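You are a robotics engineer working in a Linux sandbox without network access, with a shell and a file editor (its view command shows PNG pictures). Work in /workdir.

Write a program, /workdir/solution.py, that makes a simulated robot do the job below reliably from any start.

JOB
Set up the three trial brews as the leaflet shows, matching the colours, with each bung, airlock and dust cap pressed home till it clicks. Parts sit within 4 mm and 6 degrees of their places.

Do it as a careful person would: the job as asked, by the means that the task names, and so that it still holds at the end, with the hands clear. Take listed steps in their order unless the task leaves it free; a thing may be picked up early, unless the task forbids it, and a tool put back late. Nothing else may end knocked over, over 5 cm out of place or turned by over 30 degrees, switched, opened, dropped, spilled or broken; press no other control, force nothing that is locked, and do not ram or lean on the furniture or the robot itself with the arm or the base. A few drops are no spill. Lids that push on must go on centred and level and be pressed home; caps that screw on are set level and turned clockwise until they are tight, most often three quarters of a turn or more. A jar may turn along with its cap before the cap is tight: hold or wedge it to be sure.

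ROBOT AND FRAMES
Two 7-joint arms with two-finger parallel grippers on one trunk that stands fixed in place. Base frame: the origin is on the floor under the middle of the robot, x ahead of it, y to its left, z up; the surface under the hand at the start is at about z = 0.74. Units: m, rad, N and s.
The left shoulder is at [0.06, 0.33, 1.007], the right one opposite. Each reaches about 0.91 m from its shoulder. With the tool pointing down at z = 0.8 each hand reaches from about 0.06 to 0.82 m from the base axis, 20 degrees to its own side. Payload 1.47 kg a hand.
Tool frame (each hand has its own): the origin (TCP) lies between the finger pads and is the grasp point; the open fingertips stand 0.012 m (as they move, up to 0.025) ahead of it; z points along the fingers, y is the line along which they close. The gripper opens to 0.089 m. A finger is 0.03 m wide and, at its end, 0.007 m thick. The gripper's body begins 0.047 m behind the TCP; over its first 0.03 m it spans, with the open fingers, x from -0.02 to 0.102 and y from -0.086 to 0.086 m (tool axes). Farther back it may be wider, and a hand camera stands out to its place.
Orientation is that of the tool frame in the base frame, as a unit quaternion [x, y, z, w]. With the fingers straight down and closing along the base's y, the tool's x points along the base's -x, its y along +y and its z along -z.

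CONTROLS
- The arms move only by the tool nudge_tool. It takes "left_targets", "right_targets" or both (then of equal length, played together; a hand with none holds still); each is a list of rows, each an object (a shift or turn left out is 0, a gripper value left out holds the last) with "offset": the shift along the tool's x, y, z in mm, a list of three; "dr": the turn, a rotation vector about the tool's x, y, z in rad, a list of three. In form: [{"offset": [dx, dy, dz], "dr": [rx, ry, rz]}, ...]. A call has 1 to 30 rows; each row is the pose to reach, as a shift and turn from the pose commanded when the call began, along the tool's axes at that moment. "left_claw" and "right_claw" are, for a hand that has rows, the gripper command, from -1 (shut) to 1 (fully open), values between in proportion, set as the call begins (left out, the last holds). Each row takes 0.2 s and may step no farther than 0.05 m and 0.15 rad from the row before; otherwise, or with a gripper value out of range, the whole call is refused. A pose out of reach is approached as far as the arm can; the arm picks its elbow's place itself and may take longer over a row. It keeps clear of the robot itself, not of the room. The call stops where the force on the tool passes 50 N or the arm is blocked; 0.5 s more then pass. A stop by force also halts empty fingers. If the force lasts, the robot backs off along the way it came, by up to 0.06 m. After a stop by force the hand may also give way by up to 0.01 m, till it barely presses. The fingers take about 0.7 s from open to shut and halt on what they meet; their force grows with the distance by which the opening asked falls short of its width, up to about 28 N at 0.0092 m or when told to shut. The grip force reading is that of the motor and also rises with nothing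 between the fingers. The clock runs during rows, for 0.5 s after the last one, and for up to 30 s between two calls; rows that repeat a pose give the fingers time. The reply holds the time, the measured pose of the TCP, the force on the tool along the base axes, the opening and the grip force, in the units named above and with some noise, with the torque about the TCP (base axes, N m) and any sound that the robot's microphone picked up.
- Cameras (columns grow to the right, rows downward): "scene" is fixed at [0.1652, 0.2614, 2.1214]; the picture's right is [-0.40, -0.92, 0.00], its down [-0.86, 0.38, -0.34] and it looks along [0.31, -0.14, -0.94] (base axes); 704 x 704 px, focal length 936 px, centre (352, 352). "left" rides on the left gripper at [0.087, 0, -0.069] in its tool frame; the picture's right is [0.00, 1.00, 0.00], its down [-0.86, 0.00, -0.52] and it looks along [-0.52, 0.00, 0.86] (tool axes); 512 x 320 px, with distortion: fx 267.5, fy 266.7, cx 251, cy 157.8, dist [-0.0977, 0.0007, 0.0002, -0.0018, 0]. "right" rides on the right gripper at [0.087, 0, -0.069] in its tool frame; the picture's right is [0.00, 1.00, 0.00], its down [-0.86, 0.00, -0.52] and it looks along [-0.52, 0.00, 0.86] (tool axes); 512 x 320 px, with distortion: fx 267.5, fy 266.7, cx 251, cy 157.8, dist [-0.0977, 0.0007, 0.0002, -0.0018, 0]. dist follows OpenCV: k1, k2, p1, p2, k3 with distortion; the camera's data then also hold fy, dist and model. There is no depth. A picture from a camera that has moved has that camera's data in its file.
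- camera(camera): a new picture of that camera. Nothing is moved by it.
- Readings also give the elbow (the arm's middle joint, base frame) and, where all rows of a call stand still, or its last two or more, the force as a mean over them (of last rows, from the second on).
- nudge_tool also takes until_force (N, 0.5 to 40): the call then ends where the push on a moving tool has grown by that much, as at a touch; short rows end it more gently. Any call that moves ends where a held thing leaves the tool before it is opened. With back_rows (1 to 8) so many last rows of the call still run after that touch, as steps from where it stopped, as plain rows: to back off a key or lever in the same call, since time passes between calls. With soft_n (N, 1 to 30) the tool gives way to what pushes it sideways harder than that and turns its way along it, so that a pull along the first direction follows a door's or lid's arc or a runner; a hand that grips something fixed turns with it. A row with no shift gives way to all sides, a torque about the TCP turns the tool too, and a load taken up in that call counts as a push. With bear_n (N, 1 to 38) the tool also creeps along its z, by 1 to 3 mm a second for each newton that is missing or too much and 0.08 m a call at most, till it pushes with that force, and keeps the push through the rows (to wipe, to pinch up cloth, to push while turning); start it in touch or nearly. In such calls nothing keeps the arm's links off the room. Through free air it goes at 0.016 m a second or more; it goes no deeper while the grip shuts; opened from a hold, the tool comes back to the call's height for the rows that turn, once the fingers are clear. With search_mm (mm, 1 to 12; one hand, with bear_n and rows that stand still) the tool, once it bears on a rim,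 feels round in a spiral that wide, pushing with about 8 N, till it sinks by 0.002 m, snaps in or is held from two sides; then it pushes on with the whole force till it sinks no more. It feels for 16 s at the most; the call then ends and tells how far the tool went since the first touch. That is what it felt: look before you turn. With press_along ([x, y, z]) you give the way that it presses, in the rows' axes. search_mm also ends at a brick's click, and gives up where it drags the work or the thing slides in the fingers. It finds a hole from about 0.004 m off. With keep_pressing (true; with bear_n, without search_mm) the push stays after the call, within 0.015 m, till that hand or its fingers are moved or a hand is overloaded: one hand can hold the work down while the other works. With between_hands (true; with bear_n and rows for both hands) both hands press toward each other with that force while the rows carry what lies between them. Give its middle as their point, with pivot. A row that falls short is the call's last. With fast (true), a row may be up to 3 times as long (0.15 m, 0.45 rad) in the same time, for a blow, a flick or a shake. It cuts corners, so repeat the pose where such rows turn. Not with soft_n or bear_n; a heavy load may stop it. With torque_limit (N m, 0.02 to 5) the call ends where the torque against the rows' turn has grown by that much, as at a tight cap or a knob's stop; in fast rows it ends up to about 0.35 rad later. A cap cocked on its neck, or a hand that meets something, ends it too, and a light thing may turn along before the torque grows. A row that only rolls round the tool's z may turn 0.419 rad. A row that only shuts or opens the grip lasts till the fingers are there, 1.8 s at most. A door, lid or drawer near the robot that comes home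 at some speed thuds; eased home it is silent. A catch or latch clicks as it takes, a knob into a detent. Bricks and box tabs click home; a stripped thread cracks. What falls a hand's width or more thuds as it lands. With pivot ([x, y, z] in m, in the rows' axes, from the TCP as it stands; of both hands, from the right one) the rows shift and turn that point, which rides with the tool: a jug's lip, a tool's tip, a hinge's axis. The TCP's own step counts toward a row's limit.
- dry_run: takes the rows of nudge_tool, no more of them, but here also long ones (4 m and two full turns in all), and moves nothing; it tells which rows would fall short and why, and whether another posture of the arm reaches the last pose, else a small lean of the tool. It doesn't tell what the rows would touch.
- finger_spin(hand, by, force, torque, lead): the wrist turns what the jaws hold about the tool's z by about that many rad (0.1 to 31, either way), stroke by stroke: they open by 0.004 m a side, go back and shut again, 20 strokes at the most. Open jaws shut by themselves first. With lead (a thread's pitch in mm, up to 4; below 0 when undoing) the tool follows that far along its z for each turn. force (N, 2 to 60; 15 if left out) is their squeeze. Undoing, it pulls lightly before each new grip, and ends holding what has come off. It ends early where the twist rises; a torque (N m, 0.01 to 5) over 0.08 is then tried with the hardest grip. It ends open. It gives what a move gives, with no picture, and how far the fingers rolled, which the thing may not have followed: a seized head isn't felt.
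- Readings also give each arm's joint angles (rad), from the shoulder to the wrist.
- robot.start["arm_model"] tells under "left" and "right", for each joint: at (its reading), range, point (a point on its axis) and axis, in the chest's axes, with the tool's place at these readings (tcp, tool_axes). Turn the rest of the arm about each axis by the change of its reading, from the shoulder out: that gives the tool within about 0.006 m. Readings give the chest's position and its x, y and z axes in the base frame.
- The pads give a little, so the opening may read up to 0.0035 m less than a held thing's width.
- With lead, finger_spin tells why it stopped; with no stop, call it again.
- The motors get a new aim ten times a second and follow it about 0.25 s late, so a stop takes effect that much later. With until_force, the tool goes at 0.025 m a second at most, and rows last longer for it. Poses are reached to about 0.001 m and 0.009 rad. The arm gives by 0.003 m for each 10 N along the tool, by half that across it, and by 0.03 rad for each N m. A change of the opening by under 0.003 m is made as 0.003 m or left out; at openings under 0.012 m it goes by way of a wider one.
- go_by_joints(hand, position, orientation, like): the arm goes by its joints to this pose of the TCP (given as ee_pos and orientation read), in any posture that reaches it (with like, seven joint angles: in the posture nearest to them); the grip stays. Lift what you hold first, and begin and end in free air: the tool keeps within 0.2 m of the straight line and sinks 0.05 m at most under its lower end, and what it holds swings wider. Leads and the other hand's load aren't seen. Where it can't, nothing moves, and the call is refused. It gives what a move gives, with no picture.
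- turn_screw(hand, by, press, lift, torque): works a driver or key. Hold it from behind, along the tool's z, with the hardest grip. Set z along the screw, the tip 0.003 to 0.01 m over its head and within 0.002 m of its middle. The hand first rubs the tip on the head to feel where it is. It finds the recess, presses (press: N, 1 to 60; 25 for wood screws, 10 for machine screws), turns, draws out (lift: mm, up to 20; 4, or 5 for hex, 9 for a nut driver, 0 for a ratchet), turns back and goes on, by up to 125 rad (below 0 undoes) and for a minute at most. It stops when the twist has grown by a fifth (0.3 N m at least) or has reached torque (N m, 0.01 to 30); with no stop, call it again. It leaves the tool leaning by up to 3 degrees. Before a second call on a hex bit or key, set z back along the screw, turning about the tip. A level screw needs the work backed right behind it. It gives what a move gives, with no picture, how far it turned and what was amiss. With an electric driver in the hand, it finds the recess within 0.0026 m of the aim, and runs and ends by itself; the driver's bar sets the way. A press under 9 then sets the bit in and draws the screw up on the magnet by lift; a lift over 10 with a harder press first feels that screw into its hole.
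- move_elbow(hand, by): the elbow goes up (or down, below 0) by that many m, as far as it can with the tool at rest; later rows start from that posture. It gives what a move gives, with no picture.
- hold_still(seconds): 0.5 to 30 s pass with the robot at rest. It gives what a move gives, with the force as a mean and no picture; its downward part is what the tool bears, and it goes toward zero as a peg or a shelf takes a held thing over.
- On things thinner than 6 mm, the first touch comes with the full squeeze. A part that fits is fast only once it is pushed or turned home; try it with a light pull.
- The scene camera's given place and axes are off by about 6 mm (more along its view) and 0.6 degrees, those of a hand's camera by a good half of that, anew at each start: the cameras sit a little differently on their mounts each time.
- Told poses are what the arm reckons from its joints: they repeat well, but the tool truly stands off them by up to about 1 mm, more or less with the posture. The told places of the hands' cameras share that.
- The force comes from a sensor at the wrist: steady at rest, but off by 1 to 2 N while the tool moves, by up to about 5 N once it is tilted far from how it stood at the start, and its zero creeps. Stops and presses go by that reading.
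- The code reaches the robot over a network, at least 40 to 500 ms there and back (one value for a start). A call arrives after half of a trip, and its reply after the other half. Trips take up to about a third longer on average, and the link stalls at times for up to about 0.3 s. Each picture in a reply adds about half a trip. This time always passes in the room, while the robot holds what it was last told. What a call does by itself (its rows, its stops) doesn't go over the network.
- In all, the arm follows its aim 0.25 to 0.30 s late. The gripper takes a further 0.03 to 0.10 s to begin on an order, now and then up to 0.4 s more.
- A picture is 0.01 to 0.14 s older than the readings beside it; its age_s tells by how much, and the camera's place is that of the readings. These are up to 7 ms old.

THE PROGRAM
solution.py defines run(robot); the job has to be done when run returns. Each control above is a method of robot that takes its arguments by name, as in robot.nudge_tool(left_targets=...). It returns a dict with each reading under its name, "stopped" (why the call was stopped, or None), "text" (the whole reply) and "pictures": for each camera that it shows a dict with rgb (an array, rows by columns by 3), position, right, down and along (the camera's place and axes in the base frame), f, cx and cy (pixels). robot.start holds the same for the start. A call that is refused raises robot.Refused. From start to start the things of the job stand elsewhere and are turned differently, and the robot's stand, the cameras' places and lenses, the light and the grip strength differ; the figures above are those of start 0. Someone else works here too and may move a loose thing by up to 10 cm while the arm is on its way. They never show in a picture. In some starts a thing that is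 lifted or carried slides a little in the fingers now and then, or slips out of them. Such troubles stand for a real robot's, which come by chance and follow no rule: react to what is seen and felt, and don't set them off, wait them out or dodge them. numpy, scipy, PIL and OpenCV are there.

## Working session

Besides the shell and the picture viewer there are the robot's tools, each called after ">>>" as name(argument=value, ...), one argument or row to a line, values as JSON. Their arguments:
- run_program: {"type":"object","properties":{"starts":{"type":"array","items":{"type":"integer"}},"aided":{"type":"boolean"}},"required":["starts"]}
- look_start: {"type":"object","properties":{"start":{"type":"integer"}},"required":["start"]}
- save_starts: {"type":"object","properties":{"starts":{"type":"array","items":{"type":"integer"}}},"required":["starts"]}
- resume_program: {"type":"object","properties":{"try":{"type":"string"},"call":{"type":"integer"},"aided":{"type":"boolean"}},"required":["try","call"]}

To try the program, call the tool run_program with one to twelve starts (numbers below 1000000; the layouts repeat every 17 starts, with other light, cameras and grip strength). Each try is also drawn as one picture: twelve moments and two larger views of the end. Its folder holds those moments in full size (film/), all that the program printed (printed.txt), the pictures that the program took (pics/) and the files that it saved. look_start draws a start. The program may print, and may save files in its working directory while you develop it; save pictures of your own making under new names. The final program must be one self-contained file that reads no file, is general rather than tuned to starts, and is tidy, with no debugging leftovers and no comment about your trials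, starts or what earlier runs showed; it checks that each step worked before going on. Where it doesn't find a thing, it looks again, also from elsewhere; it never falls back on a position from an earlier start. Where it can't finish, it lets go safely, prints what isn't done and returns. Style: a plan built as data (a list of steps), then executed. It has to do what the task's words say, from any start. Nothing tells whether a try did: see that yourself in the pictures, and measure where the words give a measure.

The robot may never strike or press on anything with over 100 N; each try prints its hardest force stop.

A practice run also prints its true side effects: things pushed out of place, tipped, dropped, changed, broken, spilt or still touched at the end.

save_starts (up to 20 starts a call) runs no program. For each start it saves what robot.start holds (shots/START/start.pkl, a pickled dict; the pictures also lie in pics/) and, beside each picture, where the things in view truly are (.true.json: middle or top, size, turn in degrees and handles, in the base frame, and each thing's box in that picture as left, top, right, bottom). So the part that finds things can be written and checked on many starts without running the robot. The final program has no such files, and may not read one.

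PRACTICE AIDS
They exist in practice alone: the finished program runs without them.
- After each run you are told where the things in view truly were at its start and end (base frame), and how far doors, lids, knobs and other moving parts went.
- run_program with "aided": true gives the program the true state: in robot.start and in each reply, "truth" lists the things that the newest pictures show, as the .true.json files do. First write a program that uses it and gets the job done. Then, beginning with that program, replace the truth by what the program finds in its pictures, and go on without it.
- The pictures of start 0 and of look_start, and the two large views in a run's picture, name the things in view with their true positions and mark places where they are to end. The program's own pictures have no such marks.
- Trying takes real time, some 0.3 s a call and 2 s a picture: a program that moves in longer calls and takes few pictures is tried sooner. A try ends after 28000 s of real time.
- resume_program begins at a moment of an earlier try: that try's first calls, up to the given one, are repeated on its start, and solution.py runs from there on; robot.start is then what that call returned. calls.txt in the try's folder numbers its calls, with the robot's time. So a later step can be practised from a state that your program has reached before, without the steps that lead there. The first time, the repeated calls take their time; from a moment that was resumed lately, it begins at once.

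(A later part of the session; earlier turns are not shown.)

```bash
cd /workdir && ls && wc -l src/*
```

```text
cal.pkl
data.py
exp1.py
exp2.py
exp_lib.py
fing.py
fits.pkl
model10.py
mont.py
pics
probe.py
pts.pkl
runs
shots
solution.py
src
start0
t.py
v
  112 src/a_geom.py
  215 src/b_kinds.py
   86 src/c_kin.py
  204 src/d_view.py
  199 src/e_fit.py
  199 src/f_find.py
 1015 total
```

```bash
cd /workdir && cat src/a_geom.py src/b_kinds.py src/c_kin.py
```

```text
import itertools
from dataclasses import dataclass, replace
from functools import lru_cache

import cv2
import numpy as np
from scipy import ndimage
from scipy.sparse.csgraph import dijkstra
from scipy.spatial import cKDTree
from scipy.spatial.distance import cdist
from scipy.spatial.transform import Rotation


class Trouble(Exception):
    """Something didn't work out; the step is tried again."""


# ----------------------------------------------------------------------------------------------
# Geometry
# ----------------------------------------------------------------------------------------------
UP = np.array([0.0, 0.0, 1.0])


def norm(v):
    return np.sqrt(np.einsum("...i,...i", v, v))


def unit(v):
    v = np.asarray(v, float)
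    return v / np.maximum(norm(v), 1e-12)[..., None]


def turn(vector):
    """The matrix of a rotation vector."""
    return Rotation.from_rotvec(vector).as_matrix()


def turn_of(matrix):
    """The rotation vector of a matrix."""
    return Rotation.from_matrix(matrix).as_rotvec()


def angle_between(a, b):
    return np.arccos(np.clip(np.sum(unit(a) * unit(b), -1), -1, 1))


def heading(azimuth):
    azimuth = np.asarray(azimuth, float)
    return np.stack([np.cos(azimuth), np.sin(azimuth), np.zeros_like(azimuth)], -1)


def pose(rotation=np.eye(3), position=(0, 0, 0)):
    rotation, position = np.asarray(rotation, float), np.asarray(position, float)
    out = np.zeros(np.broadcast_shapes(rotation.shape[:-2], position.shape[:-1]) + (4, 4))
    out[..., :3, :3], out[..., :3, 3], out[..., 3, 3] = rotation, position, 1
    return out


def level(spots, height=0.0):
    """The poses of things at (x, y, yaw)."""
    spots = np.asarray(spots, float)
    return pose(turn(spots[..., 2:] * UP), spots * (1, 1, 0) + height * UP)


def shifted(frame, by):
    return pose(frame[..., :3, :3], frame[..., :3, 3] + by)


def apply(frame, points):
    """Points given in a frame (or in each of many frames), in the frame's parent."""
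    if np.ndim(points) == 1:
        return frame[..., :3, :3] @ points + frame[..., :3, 3]
    return points @ np.swapaxes(frame[..., :3, :3], -1, -2) + frame[..., None, :3, 3]


def blend(start, end, share):
    """The pose part of the way along the straight line from one pose to another."""
    swing = turn_of(start[:3, :3].T @ end[:3, :3])
    return pose(start[:3, :3] @ turn(swing * share), start[:3, 3] + share * (end[:3, 3] - start[:3, 3]))


def grid(*ranges):
    """All combinations of the values in some ranges, as rows."""
    return np.stack(np.meshgrid(*ranges, indexing="ij"), -1).reshape(-1, len(ranges))


def circle(count):
    return np.arange(count) * 2 * np.pi / count


def ramp(values, zero, one):
    return np.clip((values - zero) / (one - zero), 0, 1)


def frame_along(axis):
    """A rotation whose z is the axis; its x is level."""
    axis = unit(axis)
    side = np.cross(UP, axis) if abs(axis[2]) < 0.9999 else np.cross([0.0, 1.0, 0.0], axis)
    side = unit(side)
    return np.stack([side, np.cross(axis, side), axis], -1)


def leaning(azimuth, lean, side=1):
    """Tool axes that point down but lean towards an azimuth, with the jaws closing level.

    The camera is on the upper side for side 1 and on the lower side for side -1."""
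    azimuth, lean, side = np.broadcast_arrays(azimuth, lean, side)
    z = heading(azimuth) * np.sin(lean)[..., None] - UP * np.cos(lean)[..., None]
    y = -heading(azimuth + np.pi / 2) * side[..., None]
    return np.stack([np.cross(y, z), y, z], -1)


# ----------------------------------------------------------------------------------------------
# The things of the job. Round parts are stacks of cylinders (from, to, radius) above their foot.
# ----------------------------------------------------------------------------------------------
COLOURS = ("red", "yellow", "blue")
HANDS = ("left", "right")
TABLE, BOARD_TOP, WELL_FLOOR, HOLDER_TOP = 0.74, 0.75, 0.754, 0.78
WELLS = np.array([[-0.09, 0, 0], [0, 0, 0], [0.09, 0, 0]])          # on the holder's top
DOT_OFFSET = np.array([0.033, -0.0363, 0])                          # from a well to its coloured dot


@dataclass(frozen=True)
class Kind:
    name: str
    painted: tuple          # what shows in colour
    solid: tuple            # the outer shape
    rims: tuple = ()        # circles (height, radius) that show as edges
    walls: tuple = ()       # cylinders whose sides show as edges
    grips: tuple = ()       # cylinders that the jaws may close on, each with its use
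    rests: tuple = ()       # the leans at which it can be put down, the best first
    sinks: float = 0.0      # how deep its foot goes into what is below
    liquid: bool = False

    @property
    def height(self):
        return self.solid[-1][1]

    @property
    def radius(self):
        return max(radius for _, _, radius in self.solid)

    @property
    def size(self):
        """The radius of a ball round it."""
        return np.hypot(self.height / 2, self.radius)


FOR_ALL, FOR_UPRIGHT, FOR_SHIFTING = range(3)                       # the uses of a grip

BOTTLE = Kind("bottle",
              painted=((0.004, 0.088, 0.026), (0.032, 0.066, 0.029), (0.088, 0.094, 0.023), (0.094, 0.100, 0.018)),
              solid=((0.0, 0.094, 0.029), (0.094, 0.102, 0.025), (0.102, 0.109, 0.019), (0.109, 0.135, 0.0158)),
              rims=((0.032, 0.029), (0.066, 0.029), (0.135, 0.0155)),
              walls=((0.03, 0.088, 0.029), (0.112, 0.128, 0.0135)),
              grips=((0.04, 0.08, 0.029, FOR_ALL), (0.116, 0.135, 0.0158, FOR_UPRIGHT)),
              rests=(0, np.pi / 2), sinks=HOLDER_TOP - WELL_FLOOR, liquid=True)
BUNG = Kind("bung",
            painted=((0.0, 0.003, 0.0092), (0.003, 0.014, 0.0105), (0.014, 0.028, 0.015)),
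            solid=((0.0, 0.014, 0.0105), (0.014, 0.028, 0.015)),
            rims=((0.0, 0.009), (0.014, 0.015), (0.028, 0.015), (0.028, 0.0045)),
            walls=((0.003, 0.014, 0.0105), (0.014, 0.028, 0.015)),
            grips=((0.014, 0.028, 0.015, FOR_ALL),),
            rests=(np.pi / 2,), sinks=0.014)
AIRLOCK = Kind("airlock",
               painted=((0.0, 0.044, 0.0038), (0.020, 0.032, 0.0148), (0.042, 0.062, 0.0075)),
               solid=((0.0, 0.020, 0.004), (0.020, 0.072, 0.015)),
               rims=((0.020, 0.0148), (0.032, 0.0148), (0.062, 0.0075), (0.072, 0.0148)),
               walls=((0.0, 0.02, 0.0038), (0.020, 0.072, 0.0148), (0.042, 0.062, 0.0075)),
               grips=((0.024, 0.072, 0.015, FOR_ALL), (0.0, 0.018, 0.004, FOR_SHIFTING)),
               rests=(np.pi / 2,), sinks=0.02)
CAP = Kind("dust cap",
           painted=((0.0, 0.013, 0.018),),
           solid=((0.0, 0.013, 0.018),),
           rims=((0.0, 0.0178), (0.013, 0.0178)),
           walls=((0.0, 0.013, 0.018),),
           grips=((0.0, 0.013, 0.018, FOR_ALL),),
           rests=(0, np.pi / 2), sinks=0.007)
DOT = Kind("dot", painted=((0.0, 0.0004, 0.0083),), solid=((0.0, 0.0004, 0.0083),))
KINDS = (BOTTLE, BUNG, AIRLOCK, CAP)


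def stacked(lower, upper):
    """The shape of one part seated on another."""
    rise = lower.height - upper.sinks

    def joined(name):
        return getattr(lower, name) + tuple((*(end + rise for end in ends), radius)
                                            for *ends, radius in getattr(upper, name))
    return Kind("brew", joined("painted"), joined("solid"), joined("rims"), joined("walls"), liquid=True)


IN_WELL = replace(BOTTLE, name="brew", painted=((BOTTLE.sinks, *BOTTLE.painted[0][1:]),) + BOTTLE.painted[1:])
BREW_WITH = dict(zip(KINDS, itertools.accumulate((IN_WELL,) + KINDS[1:], stacked)))
BELOW = dict(zip(KINDS, (Kind("holder", (), ((0.0, 0.04, 0.06),)), *BREW_WITH.values())))


def distance_to(cylinders, along, across):
    """How far points lie outside a stack of cylinders (below 0: inside)."""
    nearest = np.inf
    for low, high, radius in cylinders:
        beyond, beside = np.abs(along - (low + high) / 2) - (high - low) / 2, across - radius
        outside = np.hypot(np.maximum(beyond, 0), np.maximum(beside, 0))
        nearest = np.minimum(nearest, outside + np.minimum(np.maximum(beyond, beside), 0))
    return nearest


@dataclass(eq=False)
class Part:
    kind: Kind
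    colour: str
    middle: np.ndarray
    axis: np.ndarray        # from the foot to the top

    @classmethod
    def standing(cls, kind, colour, foot, axis=UP):
        return cls(kind, colour, foot + axis * kind.height / 2, axis)

    @property
    def foot(self):
        return self.middle - self.axis * self.kind.height / 2

    @property
    def top(self):
        return self.middle + self.axis * self.kind.height / 2

    @property
    def frame(self):
        return pose(frame_along(self.axis), self.foot)

    @property
    def lean(self):
        return angle_between(self.axis, UP)

    @property
    def lowest(self):
        return min(self.foot[2] + end * self.axis[2] - radius * np.sin(self.lean)
                   for *ends, radius in self.kind.solid for end in ends)

    @property
    def shade(self):
        """The name of the colour map in which it shows."""
        return self.colour + " liquid" * self.kind.liquid

    def moved(self, frame):
        return Part(self.kind, self.colour, apply(frame, self.middle), frame[:3, :3] @ self.axis)

    def balls(self):
        """Balls along its axis that roughly fill it."""
        steps = [(height, radius) for low, high, radius in self.kind.solid
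                 for height in np.linspace(low, high, 2 + int((high - low) / radius))]
        heights, radii = np.array(steps).T
        return self.foot + heights[:, None] * self.axis, radii

    def bounds(self):
        ends = np.array([self.foot, self.top])
        return ends.min(0) - self.kind.radius, ends.max(0) + self.kind.radius

    def distance(self, points):
        along = (points - self.foot) @ self.axis
        return distance_to(self.kind.solid, along, norm(points - self.foot - along[..., None] * self.axis))

    def __str__(self):
        return f"{self.colour} {self.kind.name}"


@dataclass(eq=False)
class Box:
    frame: np.ndarray       # at its middle
    half: np.ndarray

    @classmethod
    def between(cls, low, high, frame=np.eye(4)):
        low, high = np.array(low, float), np.array(high, float)
        return cls(frame @ pose(position=(low + high) / 2), (high - low) / 2)

    def bounds(self):
        reach = np.abs(self.frame[:3, :3]) @ self.half
        return self.frame[:3, 3] - reach, self.frame[:3, 3] + reach

    def distance(self, points):
        beyond = np.abs((points - self.frame[:3, 3]) @ self.frame[:3, :3]) - self.half
        return norm(np.maximum(beyond, 0)) + np.minimum(beyond.max(-1), 0)


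@dataclass(eq=False)
class Balls:
    middles: np.ndarray
    radii: np.ndarray

    def bounds(self):
        return (self.middles - self.radii[:, None]).min(0), (self.middles + self.radii[:, None]).max(0)

    def distance(self, points):
        return (cdist(points, self.middles) - self.radii).min(1)


@dataclass(eq=False)
class Holder:
    frame: np.ndarray       # at the middle of its top
    colours: tuple          # of its wells

    def well(self, colour):
        """The middle of a well's mouth."""
        return apply(self.frame, WELLS[self.colours.index(colour)])

    def dot(self, colour):
        return Part(DOT, colour, self.well(colour) + self.frame[:3, :3] @ DOT_OFFSET, UP)

    def box(self):
        return Box.between((-0.14, -0.05, TABLE - HOLDER_TOP), (0.14, 0.05, 0), self.frame)


def clearance(things, points, radii=0.0, enough=0.06):
    """For each row of balls: how far they all stay from the things, up to a distance that is enough."""
    flat, radii = points.reshape(-1, 3), np.broadcast_to(radii, points.shape[:-1]).ravel()
    least, reach = np.full(len(flat), enough), radii + enough
    below, above = (flat - reach[:, None]).T.copy(), (flat + reach[:, None]).T.copy()
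    for thing in things:
        low, high = thing.bounds()
        near = np.flatnonzero((below[2] < high[2]) & (below[1] < high[1]) & (above[1] > low[1])
                              & (below[0] < high[0]) & (above[0] > low[0]))
        if len(near):
            least[near] = np.minimum(least[near], thing.distance(flat[near]) - radii[near])
    return least.reshape(points.shape[:-1]).min(-1)


# ----------------------------------------------------------------------------------------------
# Arm kinematics
# ----------------------------------------------------------------------------------------------
class Kinematics:
    """Forward and inverse kinematics of one arm, for many postures at once."""

    MARGIN = 0.2                                                    # kept from the joint limits
    PULL = np.array([0.0, 0.0, 1.0, 0.0, 0.12, 0.0, 0.03])          # how much each joint prefers 0

    def __init__(self, model, chest):
        self.at = np.array(model["at"])
        self.low, self.high = np.array(model["range"]).T + [[self.MARGIN], [-self.MARGIN]]
        self.points = apply(chest, np.array(model["point"]))
        self.axes = unit(np.array(model["axis"]) @ chest[:3, :3].T)
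        axes = Rotation.from_matrix(np.array(model["tool_axes"]).T).as_matrix()
        self.tool = chest @ pose(axes, model["tcp"])
        self.shoulder = self.points[0]
        self.cross = np.array([np.cross(np.eye(3), axis) for axis in self.axes])
        low, high = self.low.copy(), self.high.copy()
        low[[0, 2, 6]], high[[0, 2, 6]] = (-2.0, -0.7, 0), (2.0, 0.7, 0)
        postures = np.random.default_rng(0).uniform(low, high, (40000, 7))
        tools, points, _ = self.forward(postures)
        useful = (points[:, 3, 2] > self.shoulder[2]) & (tools[:, 0, 3] > 0.1) & (tools[:, 2, 2] < 0.4)
        self.seeds, self.seed_tools = postures[useful], tools[useful]
        self.seed_tree = cKDTree(self._key(self.seed_tools))

    @staticmethod
    def _key(tools):
        return np.hstack([tools[:, :3, 3] - 0.2 * tools[:, :3, 2], 0.2 * tools[:, :3, 2]])

    def forward(self, postures):
        """Tool poses, and a point on each joint's axis with that axis."""
        change = np.atleast_2d(postures) - self.at
        count = len(change)
        rotation, shift = np.tile(np.eye(3), (count, 1, 1)), np.zeros((count, 3))
        points, axes = np.empty((count, 7, 3)), np.empty((count, 7, 3))
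        sines, versines = np.sin(change)[..., None, None], 1 - np.cos(change)[..., None, None]
        for j, cross in enumerate(self.cross):
            points[:, j], axes[:, j] = rotation @ self.points[j] + shift, rotation @ self.axes[j]
            rotation = rotation @ (np.eye(3) + sines[:, j] * cross + versines[:, j] * (cross @ cross))
            shift = points[:, j] - rotation @ self.points[j]
        return pose(rotation, shift) @ self.tool, points, axes

    def follow(self, goals, postures, rounds=14, pull=0.0):
        """Postures near the given ones that reach the goals, and whether they do."""
        postures = np.array(postures, float)
        for left in range(rounds, -1, -1):
            tools, points, axes = self.forward(postures)
            swing = Rotation.from_matrix(goals[:, :3, :3] @ np.swapaxes(tools[:, :3, :3], 1, 2)).as_rotvec()
            miss = np.hstack([goals[:, :3, 3] - tools[:, :3, 3], 0.25 * swing])
            if not left:
                return postures, norm(miss) < 0.001
            levers = np.cross(axes, tools[:, None, :3, 3] - points)
            jacobian = np.concatenate([levers, 0.25 * axes], 2)
            pressed = np.maximum(postures - self.high + 0.2, 0) + np.minimum(postures - self.low - 0.2, 0)
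            wish = -(pull * self.PULL * postures + pressed) * (left > 4)
            miss = miss - np.einsum("nji,nj->ni", jacobian, wish)
            gram = np.swapaxes(jacobian, 1, 2) @ jacobian + 2e-4 * np.eye(6)
            step = wish + (jacobian @ np.linalg.solve(gram, miss[..., None]))[..., 0]
            step *= np.minimum(1, 0.6 / np.maximum(np.abs(step).max(1, keepdims=True), 1e-9))
            postures = np.clip(postures + step, self.low, self.high)

    def strain(self, postures):
        """How awkward postures are: twisted, near a limit, stretched or with a straight wrist."""
        _, points, axes = self.forward(postures)
        room = np.minimum(postures - self.low, self.high - postures)
        stretch = norm(points[:, 4] - self.shoulder)
        straight = np.abs(np.sum(axes[:, 4] * axes[:, 6], 1))
        return (0.5 * (self.PULL * postures ** 2).sum(1) + 2 * np.maximum(0.4 - room, 0).sum(1)
                + 30 * np.maximum(stretch - 0.605, 0) + 15 * np.maximum(straight - 0.95, 0)
                + 10 * np.maximum(self.shoulder[2] + 0.03 - points[:, 3, 2], 0))

    def solve(self, goals, tries=3):
        """For each goal: the least awkward posture and its strain, infinite if there is none."""
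        _, nearest = self.seed_tree.query(self._key(goals), tries)
        nearest, many = nearest.ravel(), np.repeat(goals, tries, 0)
        seeds, tools = self.seeds[nearest], self.seed_tools[nearest]
        sense = np.sign(self.axes[6] @ self.tool[:3, 2])
        seeds[:, 6] = sense * np.arctan2(np.sum(many[:, :3, 0] * tools[:, :3, 1], 1),
                                         np.sum(many[:, :3, 0] * tools[:, :3, 0], 1))
        postures, reached = self.follow(many, seeds, pull=0.7)
        strain = np.where(reached, self.strain(postures), np.inf).reshape(-1, tries)
        rows, best = np.arange(len(goals)), strain.argmin(1)
        return postures.reshape(-1, tries, 7)[rows, best], strain[rows, best]
```

```bash
cd /workdir && cat src/d_view.py src/e_fit.py
```

```text
# ----------------------------------------------------------------------------------------------
# Hand cameras
# ----------------------------------------------------------------------------------------------
RAY_NOISE = 0.0011                                                  # rad, of a feature in a picture


class Camera:
    """The lens of a hand camera, and how far it truly sits from its told place."""

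    def __init__(self, picture, tool):
        self.focal = np.array([picture["f"], picture.get("fy", picture["f"])])
        self.middle = np.array([picture["cx"], picture["cy"]])
        self.dist = np.array(picture.get("dist", np.zeros(5)), float)
        self.shape = picture["rgb"].shape[:2]
        self.on_tool = np.linalg.inv(tool) @ self.told(picture)
        self.error = np.zeros(6)
        self.table_colour = np.array([125.0, 133.0, 100.0])
        self.sights = self.sight(np.indices(self.shape)[::-1].reshape(2, -1).T).reshape(*self.shape, 3)

    @staticmethod
    def told(picture):
        axes = np.array([picture["right"], picture["down"], picture["along"]]).T
        return pose(Rotation.from_matrix(axes).as_matrix(), picture["position"])

    def correction(self):
        return pose(turn(self.error[3:]), self.error[:3])

    def sight(self, pixels):
        """The directions of pixels, in the camera's frame."""
        matrix = np.array([[self.focal[0], 0, self.middle[0]], [0, self.focal[1], self.middle[1]], [0, 0, 1]])
        flat = cv2.undistortPointsIter(np.array(pixels, float).reshape(-1, 1, 2), matrix, self.dist, None, None,
                                       (cv2.TERM_CRITERIA_COUNT, 20, 0))[:, 0]
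        return unit(np.c_[flat, np.ones(len(flat))])

    def pixels(self, points):
        """The pixels of points in the camera's frame; far off the picture where they are out of view."""
        depth = np.maximum(points[..., 2], 1e-6)
        x, y = points[..., 0] / depth, points[..., 1] / depth
        r2 = np.minimum(x * x + y * y, 2.2)
        k1, k2, p1, p2, k3 = self.dist
        radial = 1 + r2 * (k1 + r2 * (k2 + r2 * k3))
        x, y = np.clip(x, -3, 3), np.clip(y, -3, 3)
        bent = np.stack([x * radial + 2 * p1 * x * y + p2 * (r2 + 2 * x * x),
                         y * radial + p1 * (r2 + 2 * y * y) + 2 * p2 * x * y], -1)
        return bent * self.focal + self.middle


def sample(image, pixels):
    """Interpolated values of a picture; zero outside it."""
    flat = pixels.reshape(-1, 2).astype(np.float32)
    rows = np.vstack([flat, np.zeros((-len(flat) % 1024, 2), np.float32)]).reshape(-1, 1024, 2)
    if not len(flat):
        return np.zeros(pixels.shape[:-1] + image.shape[2:], np.float32)
    values = cv2.remap(image, rows, None, cv2.INTER_LINEAR).reshape(-1, *image.shape[2:])
    return values[:len(flat)].reshape(pixels.shape[:-1] + image.shape[2:])


def fingertip(gap):
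    """How far the fingertips stand ahead of the TCP at an opening."""
    return np.sqrt(0.055 ** 2 - (gap / 2 - 0.009) ** 2) - 0.0299


def finger_boxes(gap):
    """Both fingers as boxes (low corner, high corner) in the tool frame: ends, shanks and links."""
    tip, face = fingertip(gap), gap / 2
    one = [((-0.016, face, tip - 0.016), (0.016, face + 0.007, tip)),
           ((-0.016, face, tip - 0.042), (0.016, face + 0.012, tip - 0.016)),
           ((-0.015, face, tip - 0.060), (0.015, face + 0.026, tip - 0.042)),
           ((-0.009, face + 0.015, tip - 0.085), (0.009, face + 0.043, tip - 0.056))]
    return one + [((a[0], -b[1], a[2]), (b[0], -a[1], b[2])) for a, b in one]


class View:
    """One picture of a hand camera."""

    def __init__(self, camera, picture, tool, gap):
        self.camera, self.tool, self.gap = camera, tool, gap
        self.told = Camera.told(picture)
        self.raw = picture["rgb"]
        self.settle()

    def settle(self):
        """Takes up the camera's correction, and marks what the fingers leave open to view."""
        self.frame = self.told @ self.camera.correction()
        self.eye = self.frame[:3, 3]
        hidden = np.zeros(self.camera.shape, np.uint8)
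        for low, high in finger_boxes(self.gap):
            if high[2] > -0.04:
                corners = grid(*zip(np.maximum(low, [-1, -1, -0.05]), high))
                outline = cv2.convexHull(self.project(apply(self.tool, corners)).round().astype(np.int32))
                cv2.fillConvexPoly(hidden, outline, 1)
        self.open = 1 - cv2.dilate(hidden, np.ones((7, 7), np.uint8)).astype(np.float32)

    def paint(self):
        """Maps from 0 to 1 of the colours that matter, with the light's cast and brightness taken out."""
        self.rgb = cv2.GaussianBlur(self.raw.astype(np.float32), (0, 0), 0.6)
        self.rgb *= np.array([0.9, 1.0, 0.72], np.float32) / self.camera.table_colour.astype(np.float32)
        light = self.rgb.sum(2)
        r, g, b = np.moveaxis((self.rgb + 0.02) / (light[..., None] + 0.06), 2, 0)
        lit = ramp(light, 0.3, 0.55)
        maps = {"red": ramp(r - g, 0.19, 0.35) * lit,
                "yellow": ramp(g - b, 0.16, 0.27) * ramp(r - g, -0.04, 0.04) * lit,
                "blue": ramp(b - r, -0.06, 0.16) * ramp(light, 0.2, 0.4),
                "glass": ramp(g - r, 0.045, 0.085),
                "green": ramp(r - 2 * g + b, -0.09, -0.12) * ramp(r - g, 0.01, -0.01) * lit,
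                "white": ramp(r - 2 * g + b, -0.115, -0.085) * ramp(np.abs(r - g - 0.01), 0.05, 0.035)
                * ramp(light, 1.2, 1.8)}
        plum = ramp(b - g, -0.06, -0.02) * ramp(r - g, 0.04, 0.1) * ramp(light, 1.6, 1.2) * ramp(light, 0.2, 0.35)
        brown = ramp(r - g, 0.04, 0.09) * ramp(g - b, 0.02, 0.05) * (1 - maps["red"]) * (1 - maps["yellow"])
        maps["wood"] = brown * ramp(light, 1.5, 2.0) * ramp(g - b, 0.08, 0.11)
        maps["dark wood"] = brown - maps["wood"]
        maps["red liquid"] = ramp(r - g, 0.17, 0.29) * ramp(light, 0.7, 1.0)
        maps["yellow liquid"] = maps["yellow"]
        maps["blue liquid"] = np.maximum(maps["blue"], plum)
        self.maps = {name: (255 * values).astype(np.uint8) for name, values in maps.items()}

    def map(self, name):
        return self.maps[name] / np.float32(255)

    def edges(self):
        """For each pixel: how sharply the picture changes in any direction, as a tensor (xx, xy, yy) up to 1."""
        tones = np.log(cv2.GaussianBlur(self.rgb, (0, 0), 0.5) + 0.15)
        down, right = np.gradient(tones, axis=(0, 1))
        tensor = np.stack([(right * right).sum(2), (right * down).sum(2), (down * down).sum(2)], -1)
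        strength = np.sqrt(tensor[..., 0] + tensor[..., 2])[..., None] + 1e-6
        return tensor / (strength * (strength + 0.08))

    def project(self, points):
        return self.camera.pixels((points - self.eye) @ self.frame[:3, :3])

    def rays(self, pixels):
        return self.camera.sight(pixels) @ self.frame[:3, :3].T


def matched_rays(views):
    """Features seen in two views, as (first view, second view, directions in each)."""
    sift, matcher, found = cv2.SIFT_create(900, contrastThreshold=0.012), cv2.BFMatcher(), []
    for view in views:
        grey = cv2.cvtColor(view.raw, cv2.COLOR_RGB2GRAY)
        grey = cv2.convertScaleAbs(cv2.GaussianBlur(grey, (0, 0), 0.5), alpha=120 / max(np.median(grey), 20))
        clear = cv2.erode(view.open.astype(np.uint8), np.ones((21, 21), np.uint8))
        keys, described = sift.detectAndCompute(grey, clear)
        pixels = np.array([key.pt for key in keys]).reshape(-1, 2) - 0.25
        found.append((pixels, described))
    pairs = []
    for i, j in itertools.combinations(range(len(views)), 2):
        if min(len(found[i][0]), len(found[j][0])) < 2 or norm(views[i].eye - views[j].eye) < 0.03:
            continue
        good = [(a.queryIdx, a.trainIdx) for a, b in matcher.knnMatch(found[i][1], found[j][1], k=2)
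                if a.distance < 0.78 * b.distance]
        if not good:
            continue
        one, two = (views[k].camera.sight(found[k][0][index]) for k, index in zip((i, j), np.array(good).T))
        points, miss = meeting(views[i].frame, one, views[j].frame, two)
        near = (np.abs(miss) < 0.04) & (points[:, 2] > 0.6) & (points[:, 2] < 1.05) & (norm(points[:, :2]) < 1.3)
        if near.sum() >= 4:
            pairs.append((i, j, one[near], two[near]))
    return pairs


def meeting(frame_one, one, frame_two, two):
    """Where pairs of rays meet, and by what angle they miss each other."""
    one, two = one @ frame_one[:3, :3].T, two @ frame_two[:3, :3].T
    base = frame_two[:3, 3] - frame_one[:3, 3]
    across = np.cross(one, two)
    reach = np.sum(np.cross(base, two) * across, 1) / np.maximum(np.sum(across * across, 1), 1e-9)
    miss = across @ base / np.sqrt(norm(np.cross(base, one)) ** 2 + norm(np.cross(base, two)) ** 2)
    return frame_one[:3, 3] + one * reach[:, None], miss


def calibrate(views):
    """Finds how the cameras truly sit on their mounts. Returns the points of the features used."""
    pairs, cameras = matched_rays(views), list({id(view.camera): view.camera for view in views}.values())
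    owner = [cameras.index(view.camera) for view in views]
    doubt = np.r_[np.tile([0.004] * 3 + [0.006] * 3, len(cameras)), np.tile([0.0004] * 3 + [0.0008] * 3, len(views))]
    spread = np.kron(np.c_[np.eye(len(cameras))[owner], np.eye(len(views))], np.eye(6))
    errors, probes = np.zeros(len(doubt)), np.vstack([np.zeros(6), 1e-6 * np.eye(6)])
    for scale in (20, 8, 4, 2, 1.5, 1.5):
        frames = [view.told @ pose(turn(error[3:] + probes[:, 3:]), error[:3] + probes[:, :3])
                  for view, error in zip(views, (spread @ errors).reshape(-1, 6))]
        normal, pull, found = np.zeros((len(spread), len(spread))), np.zeros(len(spread)), [np.zeros((0, 3))]
        for i, j, one, two in pairs:
            points, miss = meeting(frames[i][0], one, frames[j][0], two)
            slopes = np.array([meeting(frame, one, frames[j][0], two)[1] for frame in frames[i][1:]]
                              + [meeting(frames[i][0], one, frame, two)[1] for frame in frames[j][1:]])
            slopes, miss = (slopes - miss) / 1e-6 / RAY_NOISE, miss / RAY_NOISE
            weight = 1 / (1 + (miss / scale) ** 2) ** 2
            own = np.r_[6 * i:6 * i + 6, 6 * j:6 * j + 6]
            normal[np.ix_(own, own)] += (slopes * weight) @ slopes.T
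            pull[own] += slopes @ (weight * miss)
            found.append(points[np.abs(miss) < 2])
        errors -= np.linalg.solve(spread.T @ normal @ spread + np.diag(doubt ** -2.0),
                                  spread.T @ pull + errors / doubt ** 2)
    for camera, error in zip(cameras, errors.reshape(-1, 6)):
        camera.error = error
        own = [view for view in views if view.camera is camera]
        pixels = np.concatenate([view.raw[view.open > 0][::7] for view in own]).astype(float)
        red, green, blue = pixels.T
        camera.table_colour = np.median(pixels[(green > 0.95 * red) & (green > 1.15 * blue) & (green > 60)], 0)
    for view in views:
        view.settle()
    return np.concatenate(found)


# ----------------------------------------------------------------------------------------------
# Fitting round parts to pictures. A freedom has a row for each way that a part may be off:
# a likely shift of its middle and of its axis.
# ----------------------------------------------------------------------------------------------
LOOSE = np.diag([0.02, 0.02, 0.02, 0.5, 0.5, 0.5])
UNTURNED, SLIDING = LOOSE[:3], LOOSE[:2]


def displaced(part, freedom, amounts):
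    change = amounts @ freedom
    return part.middle + change[..., :3], unit(part.axis + change[..., 3:])


def outline_distance(eyes, rays, feet, axes, cylinders):
    """How far rays pass outside the outline of a round part (below 0: inside), for each of many poses."""
    feet, axes = np.atleast_2d(feet), np.atleast_2d(axes)
    moments = np.cross(eyes, rays)
    cosine = axes @ rays.T
    sine = np.sqrt(np.maximum(1 - cosine ** 2, 1e-8))
    across = np.abs(axes @ moments.T - np.cross(axes, feet) @ rays.T) / sine
    foot_on_rays = np.cross(rays, moments)
    along = (axes @ foot_on_rays.T - np.sum(axes * feet, 1)[:, None] + cosine * (feet @ rays.T)) / sine
    nearest = np.inf
    for low, high, radius in cylinders:
        beyond = np.abs(along - (low + high) / 2 * sine) - (high - low) / 2 * sine
        thin = np.maximum(radius * np.abs(cosine), 1e-4)
        u, v = np.maximum(beyond, 1e-7) / thin, across / radius
        size = np.sqrt(u * u + v * v)
        rim = size * (size - 1) / np.sqrt((u / thin) ** 2 + (v / radius) ** 2)
        end = np.where(beyond > 0, rim, beyond - thin * np.sqrt(np.maximum(1 - v * v, 0)))
        nearest = np.minimum(nearest, np.maximum(end, across - radius))
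    return nearest


def window(view, point, radius):
    """The rows and columns of a view round a point."""
    middle = view.project(point)
    half = 1.25 * radius * view.camera.focal[0] / max((point - view.eye) @ view.frame[:3, 2], 0.04)
    low = np.clip(middle - half, 0, view.camera.shape[::-1]).astype(int)
    high = np.clip(middle + half + 1, 0, view.camera.shape[::-1]).astype(int)
    return slice(low[1], high[1]), slice(low[0], high[0])


def drawn(view, part, cylinders):
    """A window round a part, and the distance of its pixels from the outline of some of its cylinders."""
    where = window(view, part.middle, part.kind.size + 0.008)
    rays = view.camera.sights[where] @ view.frame[:3, :3].T
    distance = outline_distance(view.eye, rays.reshape(-1, 3), part.foot, part.axis, cylinders)
    return where, distance.reshape(rays.shape[:2])


def likeness(views, part):
    """From 0 to 1: how well a part's colour fills its outline and stops there. Some views may be blocked."""
    scores = []
    for view in views:
        where, distance = drawn(view, part, part.kind.painted)
        seen, colour, inside = view.open[where], view.maps[part.shade][where] / 255, distance < 0
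        if np.sum(seen * inside) > 0.4 * inside.sum():
            around = np.sum(seen * colour * ~inside * (distance < 0.005))
            scores.append(np.sum(seen * inside * colour) / (np.sum(seen * inside) + around))
    return np.mean(sorted(scores)[len(scores) // 4:]) if scores else 0.0


def outline_edges(view, part, search):
    """Rays through the colour's edges that lie within some distance of the part's outline."""
    where, distance = drawn(view, part, part.kind.painted)
    if min(distance.shape) < 3:
        return np.zeros((0, 3))
    slope = np.stack(np.gradient(distance)[::-1], -1)
    steep = np.maximum(norm(slope), 1e-9)
    on = (np.abs(distance) < 0.5 * steep) & (steep < 2 * np.median(steep))
    if not on.any():
        return np.zeros((0, 3))
    normals = unit(slope[on])
    pixels = np.argwhere(on)[:, ::-1] + (where[1].start, where[0].start) - normals * (distance / steep)[on, None]
    span = np.clip(search * view.camera.focal[0] / norm(part.middle - view.eye), 2.0, 16.0)
    steps = np.arange(-round(span) - 3, round(span) + 3.1, 0.5)
    lines = pixels[:, None] + steps[:, None] * normals[:, None]
    colour = sample(view.map(part.shade), lines)
    fall = -ndimage.gaussian_filter1d(colour, 2.0, axis=1, order=1, mode="nearest")
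    fall *= ndimage.minimum_filter1d(sample(view.open, lines), 7, axis=1) > 0.9
    rows, peak = np.arange(len(lines)), (fall * np.exp(-0.5 * (steps / span) ** 2))[:, 5:-5].argmax(1) + 5
    found = (colour[rows, peak - 5] - colour[rows, peak + 5] > 0.4) & (fall[rows, peak] > 0.04)
    change = norm(ndimage.gaussian_filter1d(sample(view.rgb, lines), 1.2, axis=1, order=1, mode="nearest"))
    near = peak[:, None] + np.arange(-4, 5)
    weight = (change[rows[:, None], near] * np.sqrt(np.maximum(fall[rows[:, None], near], 0))) ** 3 + 1e-18
    offset = np.sum(weight * steps[near], 1) / weight.sum(1)
    edges = (pixels + offset[:, None] * normals)[found]
    return view.rays(edges) if len(edges) else np.zeros((0, 3))


def fit_outline(views, part, freedom=LOOSE, search=0.005):
    """Moves a part onto the edges of its colour."""
    amounts, probes = np.zeros(len(freedom)), 1e-3 * np.eye(len(freedom) + 1, len(freedom), -1)
    for reach in (search, search * 0.6, 0.002, 0.001):
        now = Part(part.kind, part.colour, *displaced(part, freedom, amounts))
        edges = [outline_edges(view, now, reach) for view in views]
        if sum(map(len, edges)) < 12:
            break
        rays = np.concatenate(edges)
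        eyes = np.concatenate([np.tile(view.eye, (len(found), 1)) for view, found in zip(views, edges)])
        noise = 0.0001 + 0.002 * norm(eyes - now.middle)
        steepest = 2 * (norm(freedom[:, :3]) + part.kind.size * norm(freedom[:, 3:])) / noise[:, None]
        for _ in range(4):
            middles, axes = displaced(part, freedom, amounts + probes)
            miss = outline_distance(eyes, rays, middles - axes * part.kind.height / 2, axes, part.kind.painted) / noise
            slopes = np.clip((miss[1:] - miss[0]).T / 1e-3, -steepest, steepest)
            weight = 0.1 / (1 + (miss[0] / np.maximum(1.2, 0.5 * reach / noise)) ** 2) ** 2
            amounts = amounts - np.linalg.solve(slopes.T @ (weight[:, None] * slopes) + np.eye(len(freedom)),
                                                slopes.T @ (weight * miss[0]) + amounts)
    return Part(part.kind, part.colour, *displaced(part, freedom, amounts))


def edges_of(view, part):
    """Points on the rims and sides of a part that a view shows, from its middle, and their normals in the picture."""
    eye = apply(np.linalg.inv(part.frame), view.eye)
    spacing, points, ways = 0.012 * norm(view.eye - part.middle), [], []
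    for height, radius in part.kind.rims:
        angles = circle(int(7 * radius / spacing) + 4)
        points.append(heading(angles) * radius + UP * height)
        ways.append(heading(angles + np.pi / 2))
    for (low, high, radius), side in itertools.product(part.kind.walls, (-1, 1)):
        angle = np.arctan2(eye[1], eye[0]) + side * np.arccos(min(radius / norm(eye[:2]), 1))
        heights = np.linspace(low, high, int((high - low) * norm(unit(eye)[:2]) / spacing) + 2)[1:-1]
        points.append(heading(angle) * radius + UP * heights[:, None])
        ways.append(np.tile(UP, (len(heights), 1)))
    points, ways = np.concatenate(points), np.concatenate(ways)
    sights = points[:, None] + unit(eye - points)[:, None] * np.arange(0.002, 0.07, 0.002)[:, None]
    shown = distance_to(part.kind.painted, sights[..., 2], norm(sights[..., :2])).min(1) > -0.0004
    points, ways = apply(part.frame, points[shown]), ways[shown] @ part.frame[:3, :3].T
    pixels = view.project(points)
    normals = unit(view.project(points + 1e-4 * ways) - pixels)[:, ::-1] * (1, -1)
    return points - part.middle, normals, sample(view.open, pixels) > 0.9


def edge_support(views, part):
    """A function that tells, for poses near a part's, how well its edges lie on edges of any colour."""
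    prepared = []
    for view in views:
        points, normals, seen = edges_of(view, part)
        (x, y) = normals[seen].T
        prepared.append((view, view.edges(), points[seen], np.stack([x * x, 2 * x * y, y * y], -1)))

    def support(middles, axes):
        swing = np.cross(part.axis, axes)
        frames = pose(turn(unit(swing) * angle_between(part.axis, axes)[:, None]), middles)
        total = np.zeros(len(frames))
        for view, edges, points, weights in prepared:
            across = np.sum(sample(edges, view.project(apply(frames, points))) * weights, -1)
            total += np.sum(np.maximum(across, 0), 1)
        return total / max(sum(len(points) for _, _, points, _ in prepared), 30)
    return support


def fit_edges(views, part, freedom, stickiness=0.006):
    """Moves a part onto edges of any colour; it stays where it is unless that fits clearly worse."""
    support, random = edge_support(views, part), np.random.default_rng(0)
    amounts = random.normal(size=(60 * 3 ** min(len(freedom), 4), len(freedom)))
    amounts *= np.linspace(0, 1.5, len(amounts))[:, None]
    for spread in (0.15, 0.08, 0.04, 0.02, 0.01, 0):
        scores = support(*displaced(part, freedom, amounts)) - stickiness * np.log1p(norm(amounts / 0.2) ** 2)
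        best = amounts[np.argsort(-scores)[:12]]
        amounts = np.vstack([best, np.repeat(best, 25, 0) + spread * random.normal(size=(300, len(freedom)))])
    return Part(part.kind, part.colour, *displaced(part, freedom, best[0]))


def directions(count):
    """Directions spread over the sphere, with those of standing and lying parts among them."""
    found = [UP, -UP]
    for lean in np.radians(np.arange(22.5, 180, 22.5)):
        found += list(heading(circle(max(4, round(count * np.sin(lean))))) * np.sin(lean) + UP * np.cos(lean))
    return np.array(found)


def guesses(views, kind, colour, point, count=3):
    """The likeliest poses of a part whose colour shows at a point."""
    eyes, rays, worth = [], [], []
    for view in views:
        where = window(view, point, 1.3 * kind.size)
        stride = max(1, round((where[1].stop - where[1].start) / 26))
        where = tuple(slice(span.start, span.stop, stride) for span in where)
        seen = view.open[where] > 0
        rays.append(view.camera.sights[where][seen] @ view.frame[:3, :3].T)
        eyes.append(np.tile(view.eye, (seen.sum(), 1)))
        shown = view.maps[Part(kind, colour, point, UP).shade][where][seen] / 255
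        worth.append((shown - 0.4) * (stride * norm(point - view.eye)) ** 2)
    eyes, rays, worth = np.concatenate(eyes) - point, np.concatenate(rays), np.concatenate(worth)
    heights = {BOTTLE: (0.04, 0.052, 0.064), BUNG: (0.017,), AIRLOCK: (0.026, 0.035, 0.044, 0.053), CAP: (0.0065,)}[kind]
    axes = np.tile(directions(18), (len(heights), 1))
    feet = -axes * np.repeat(heights, len(axes) // len(heights))[:, None]
    single = [np.float32(values) for values in (eyes, rays, feet, axes)]
    scores = ramp(outline_distance(*single, kind.painted), 0.002, -0.002) @ worth
    chosen = []
    for index in np.argsort(-scores):
        if len(chosen) < count and all(axes[index] @ axes[other] < 0.75 for other in chosen):
            chosen.append(index)
    return [Part.standing(kind, colour, point + feet[i], axes[i]) for i in chosen]
```

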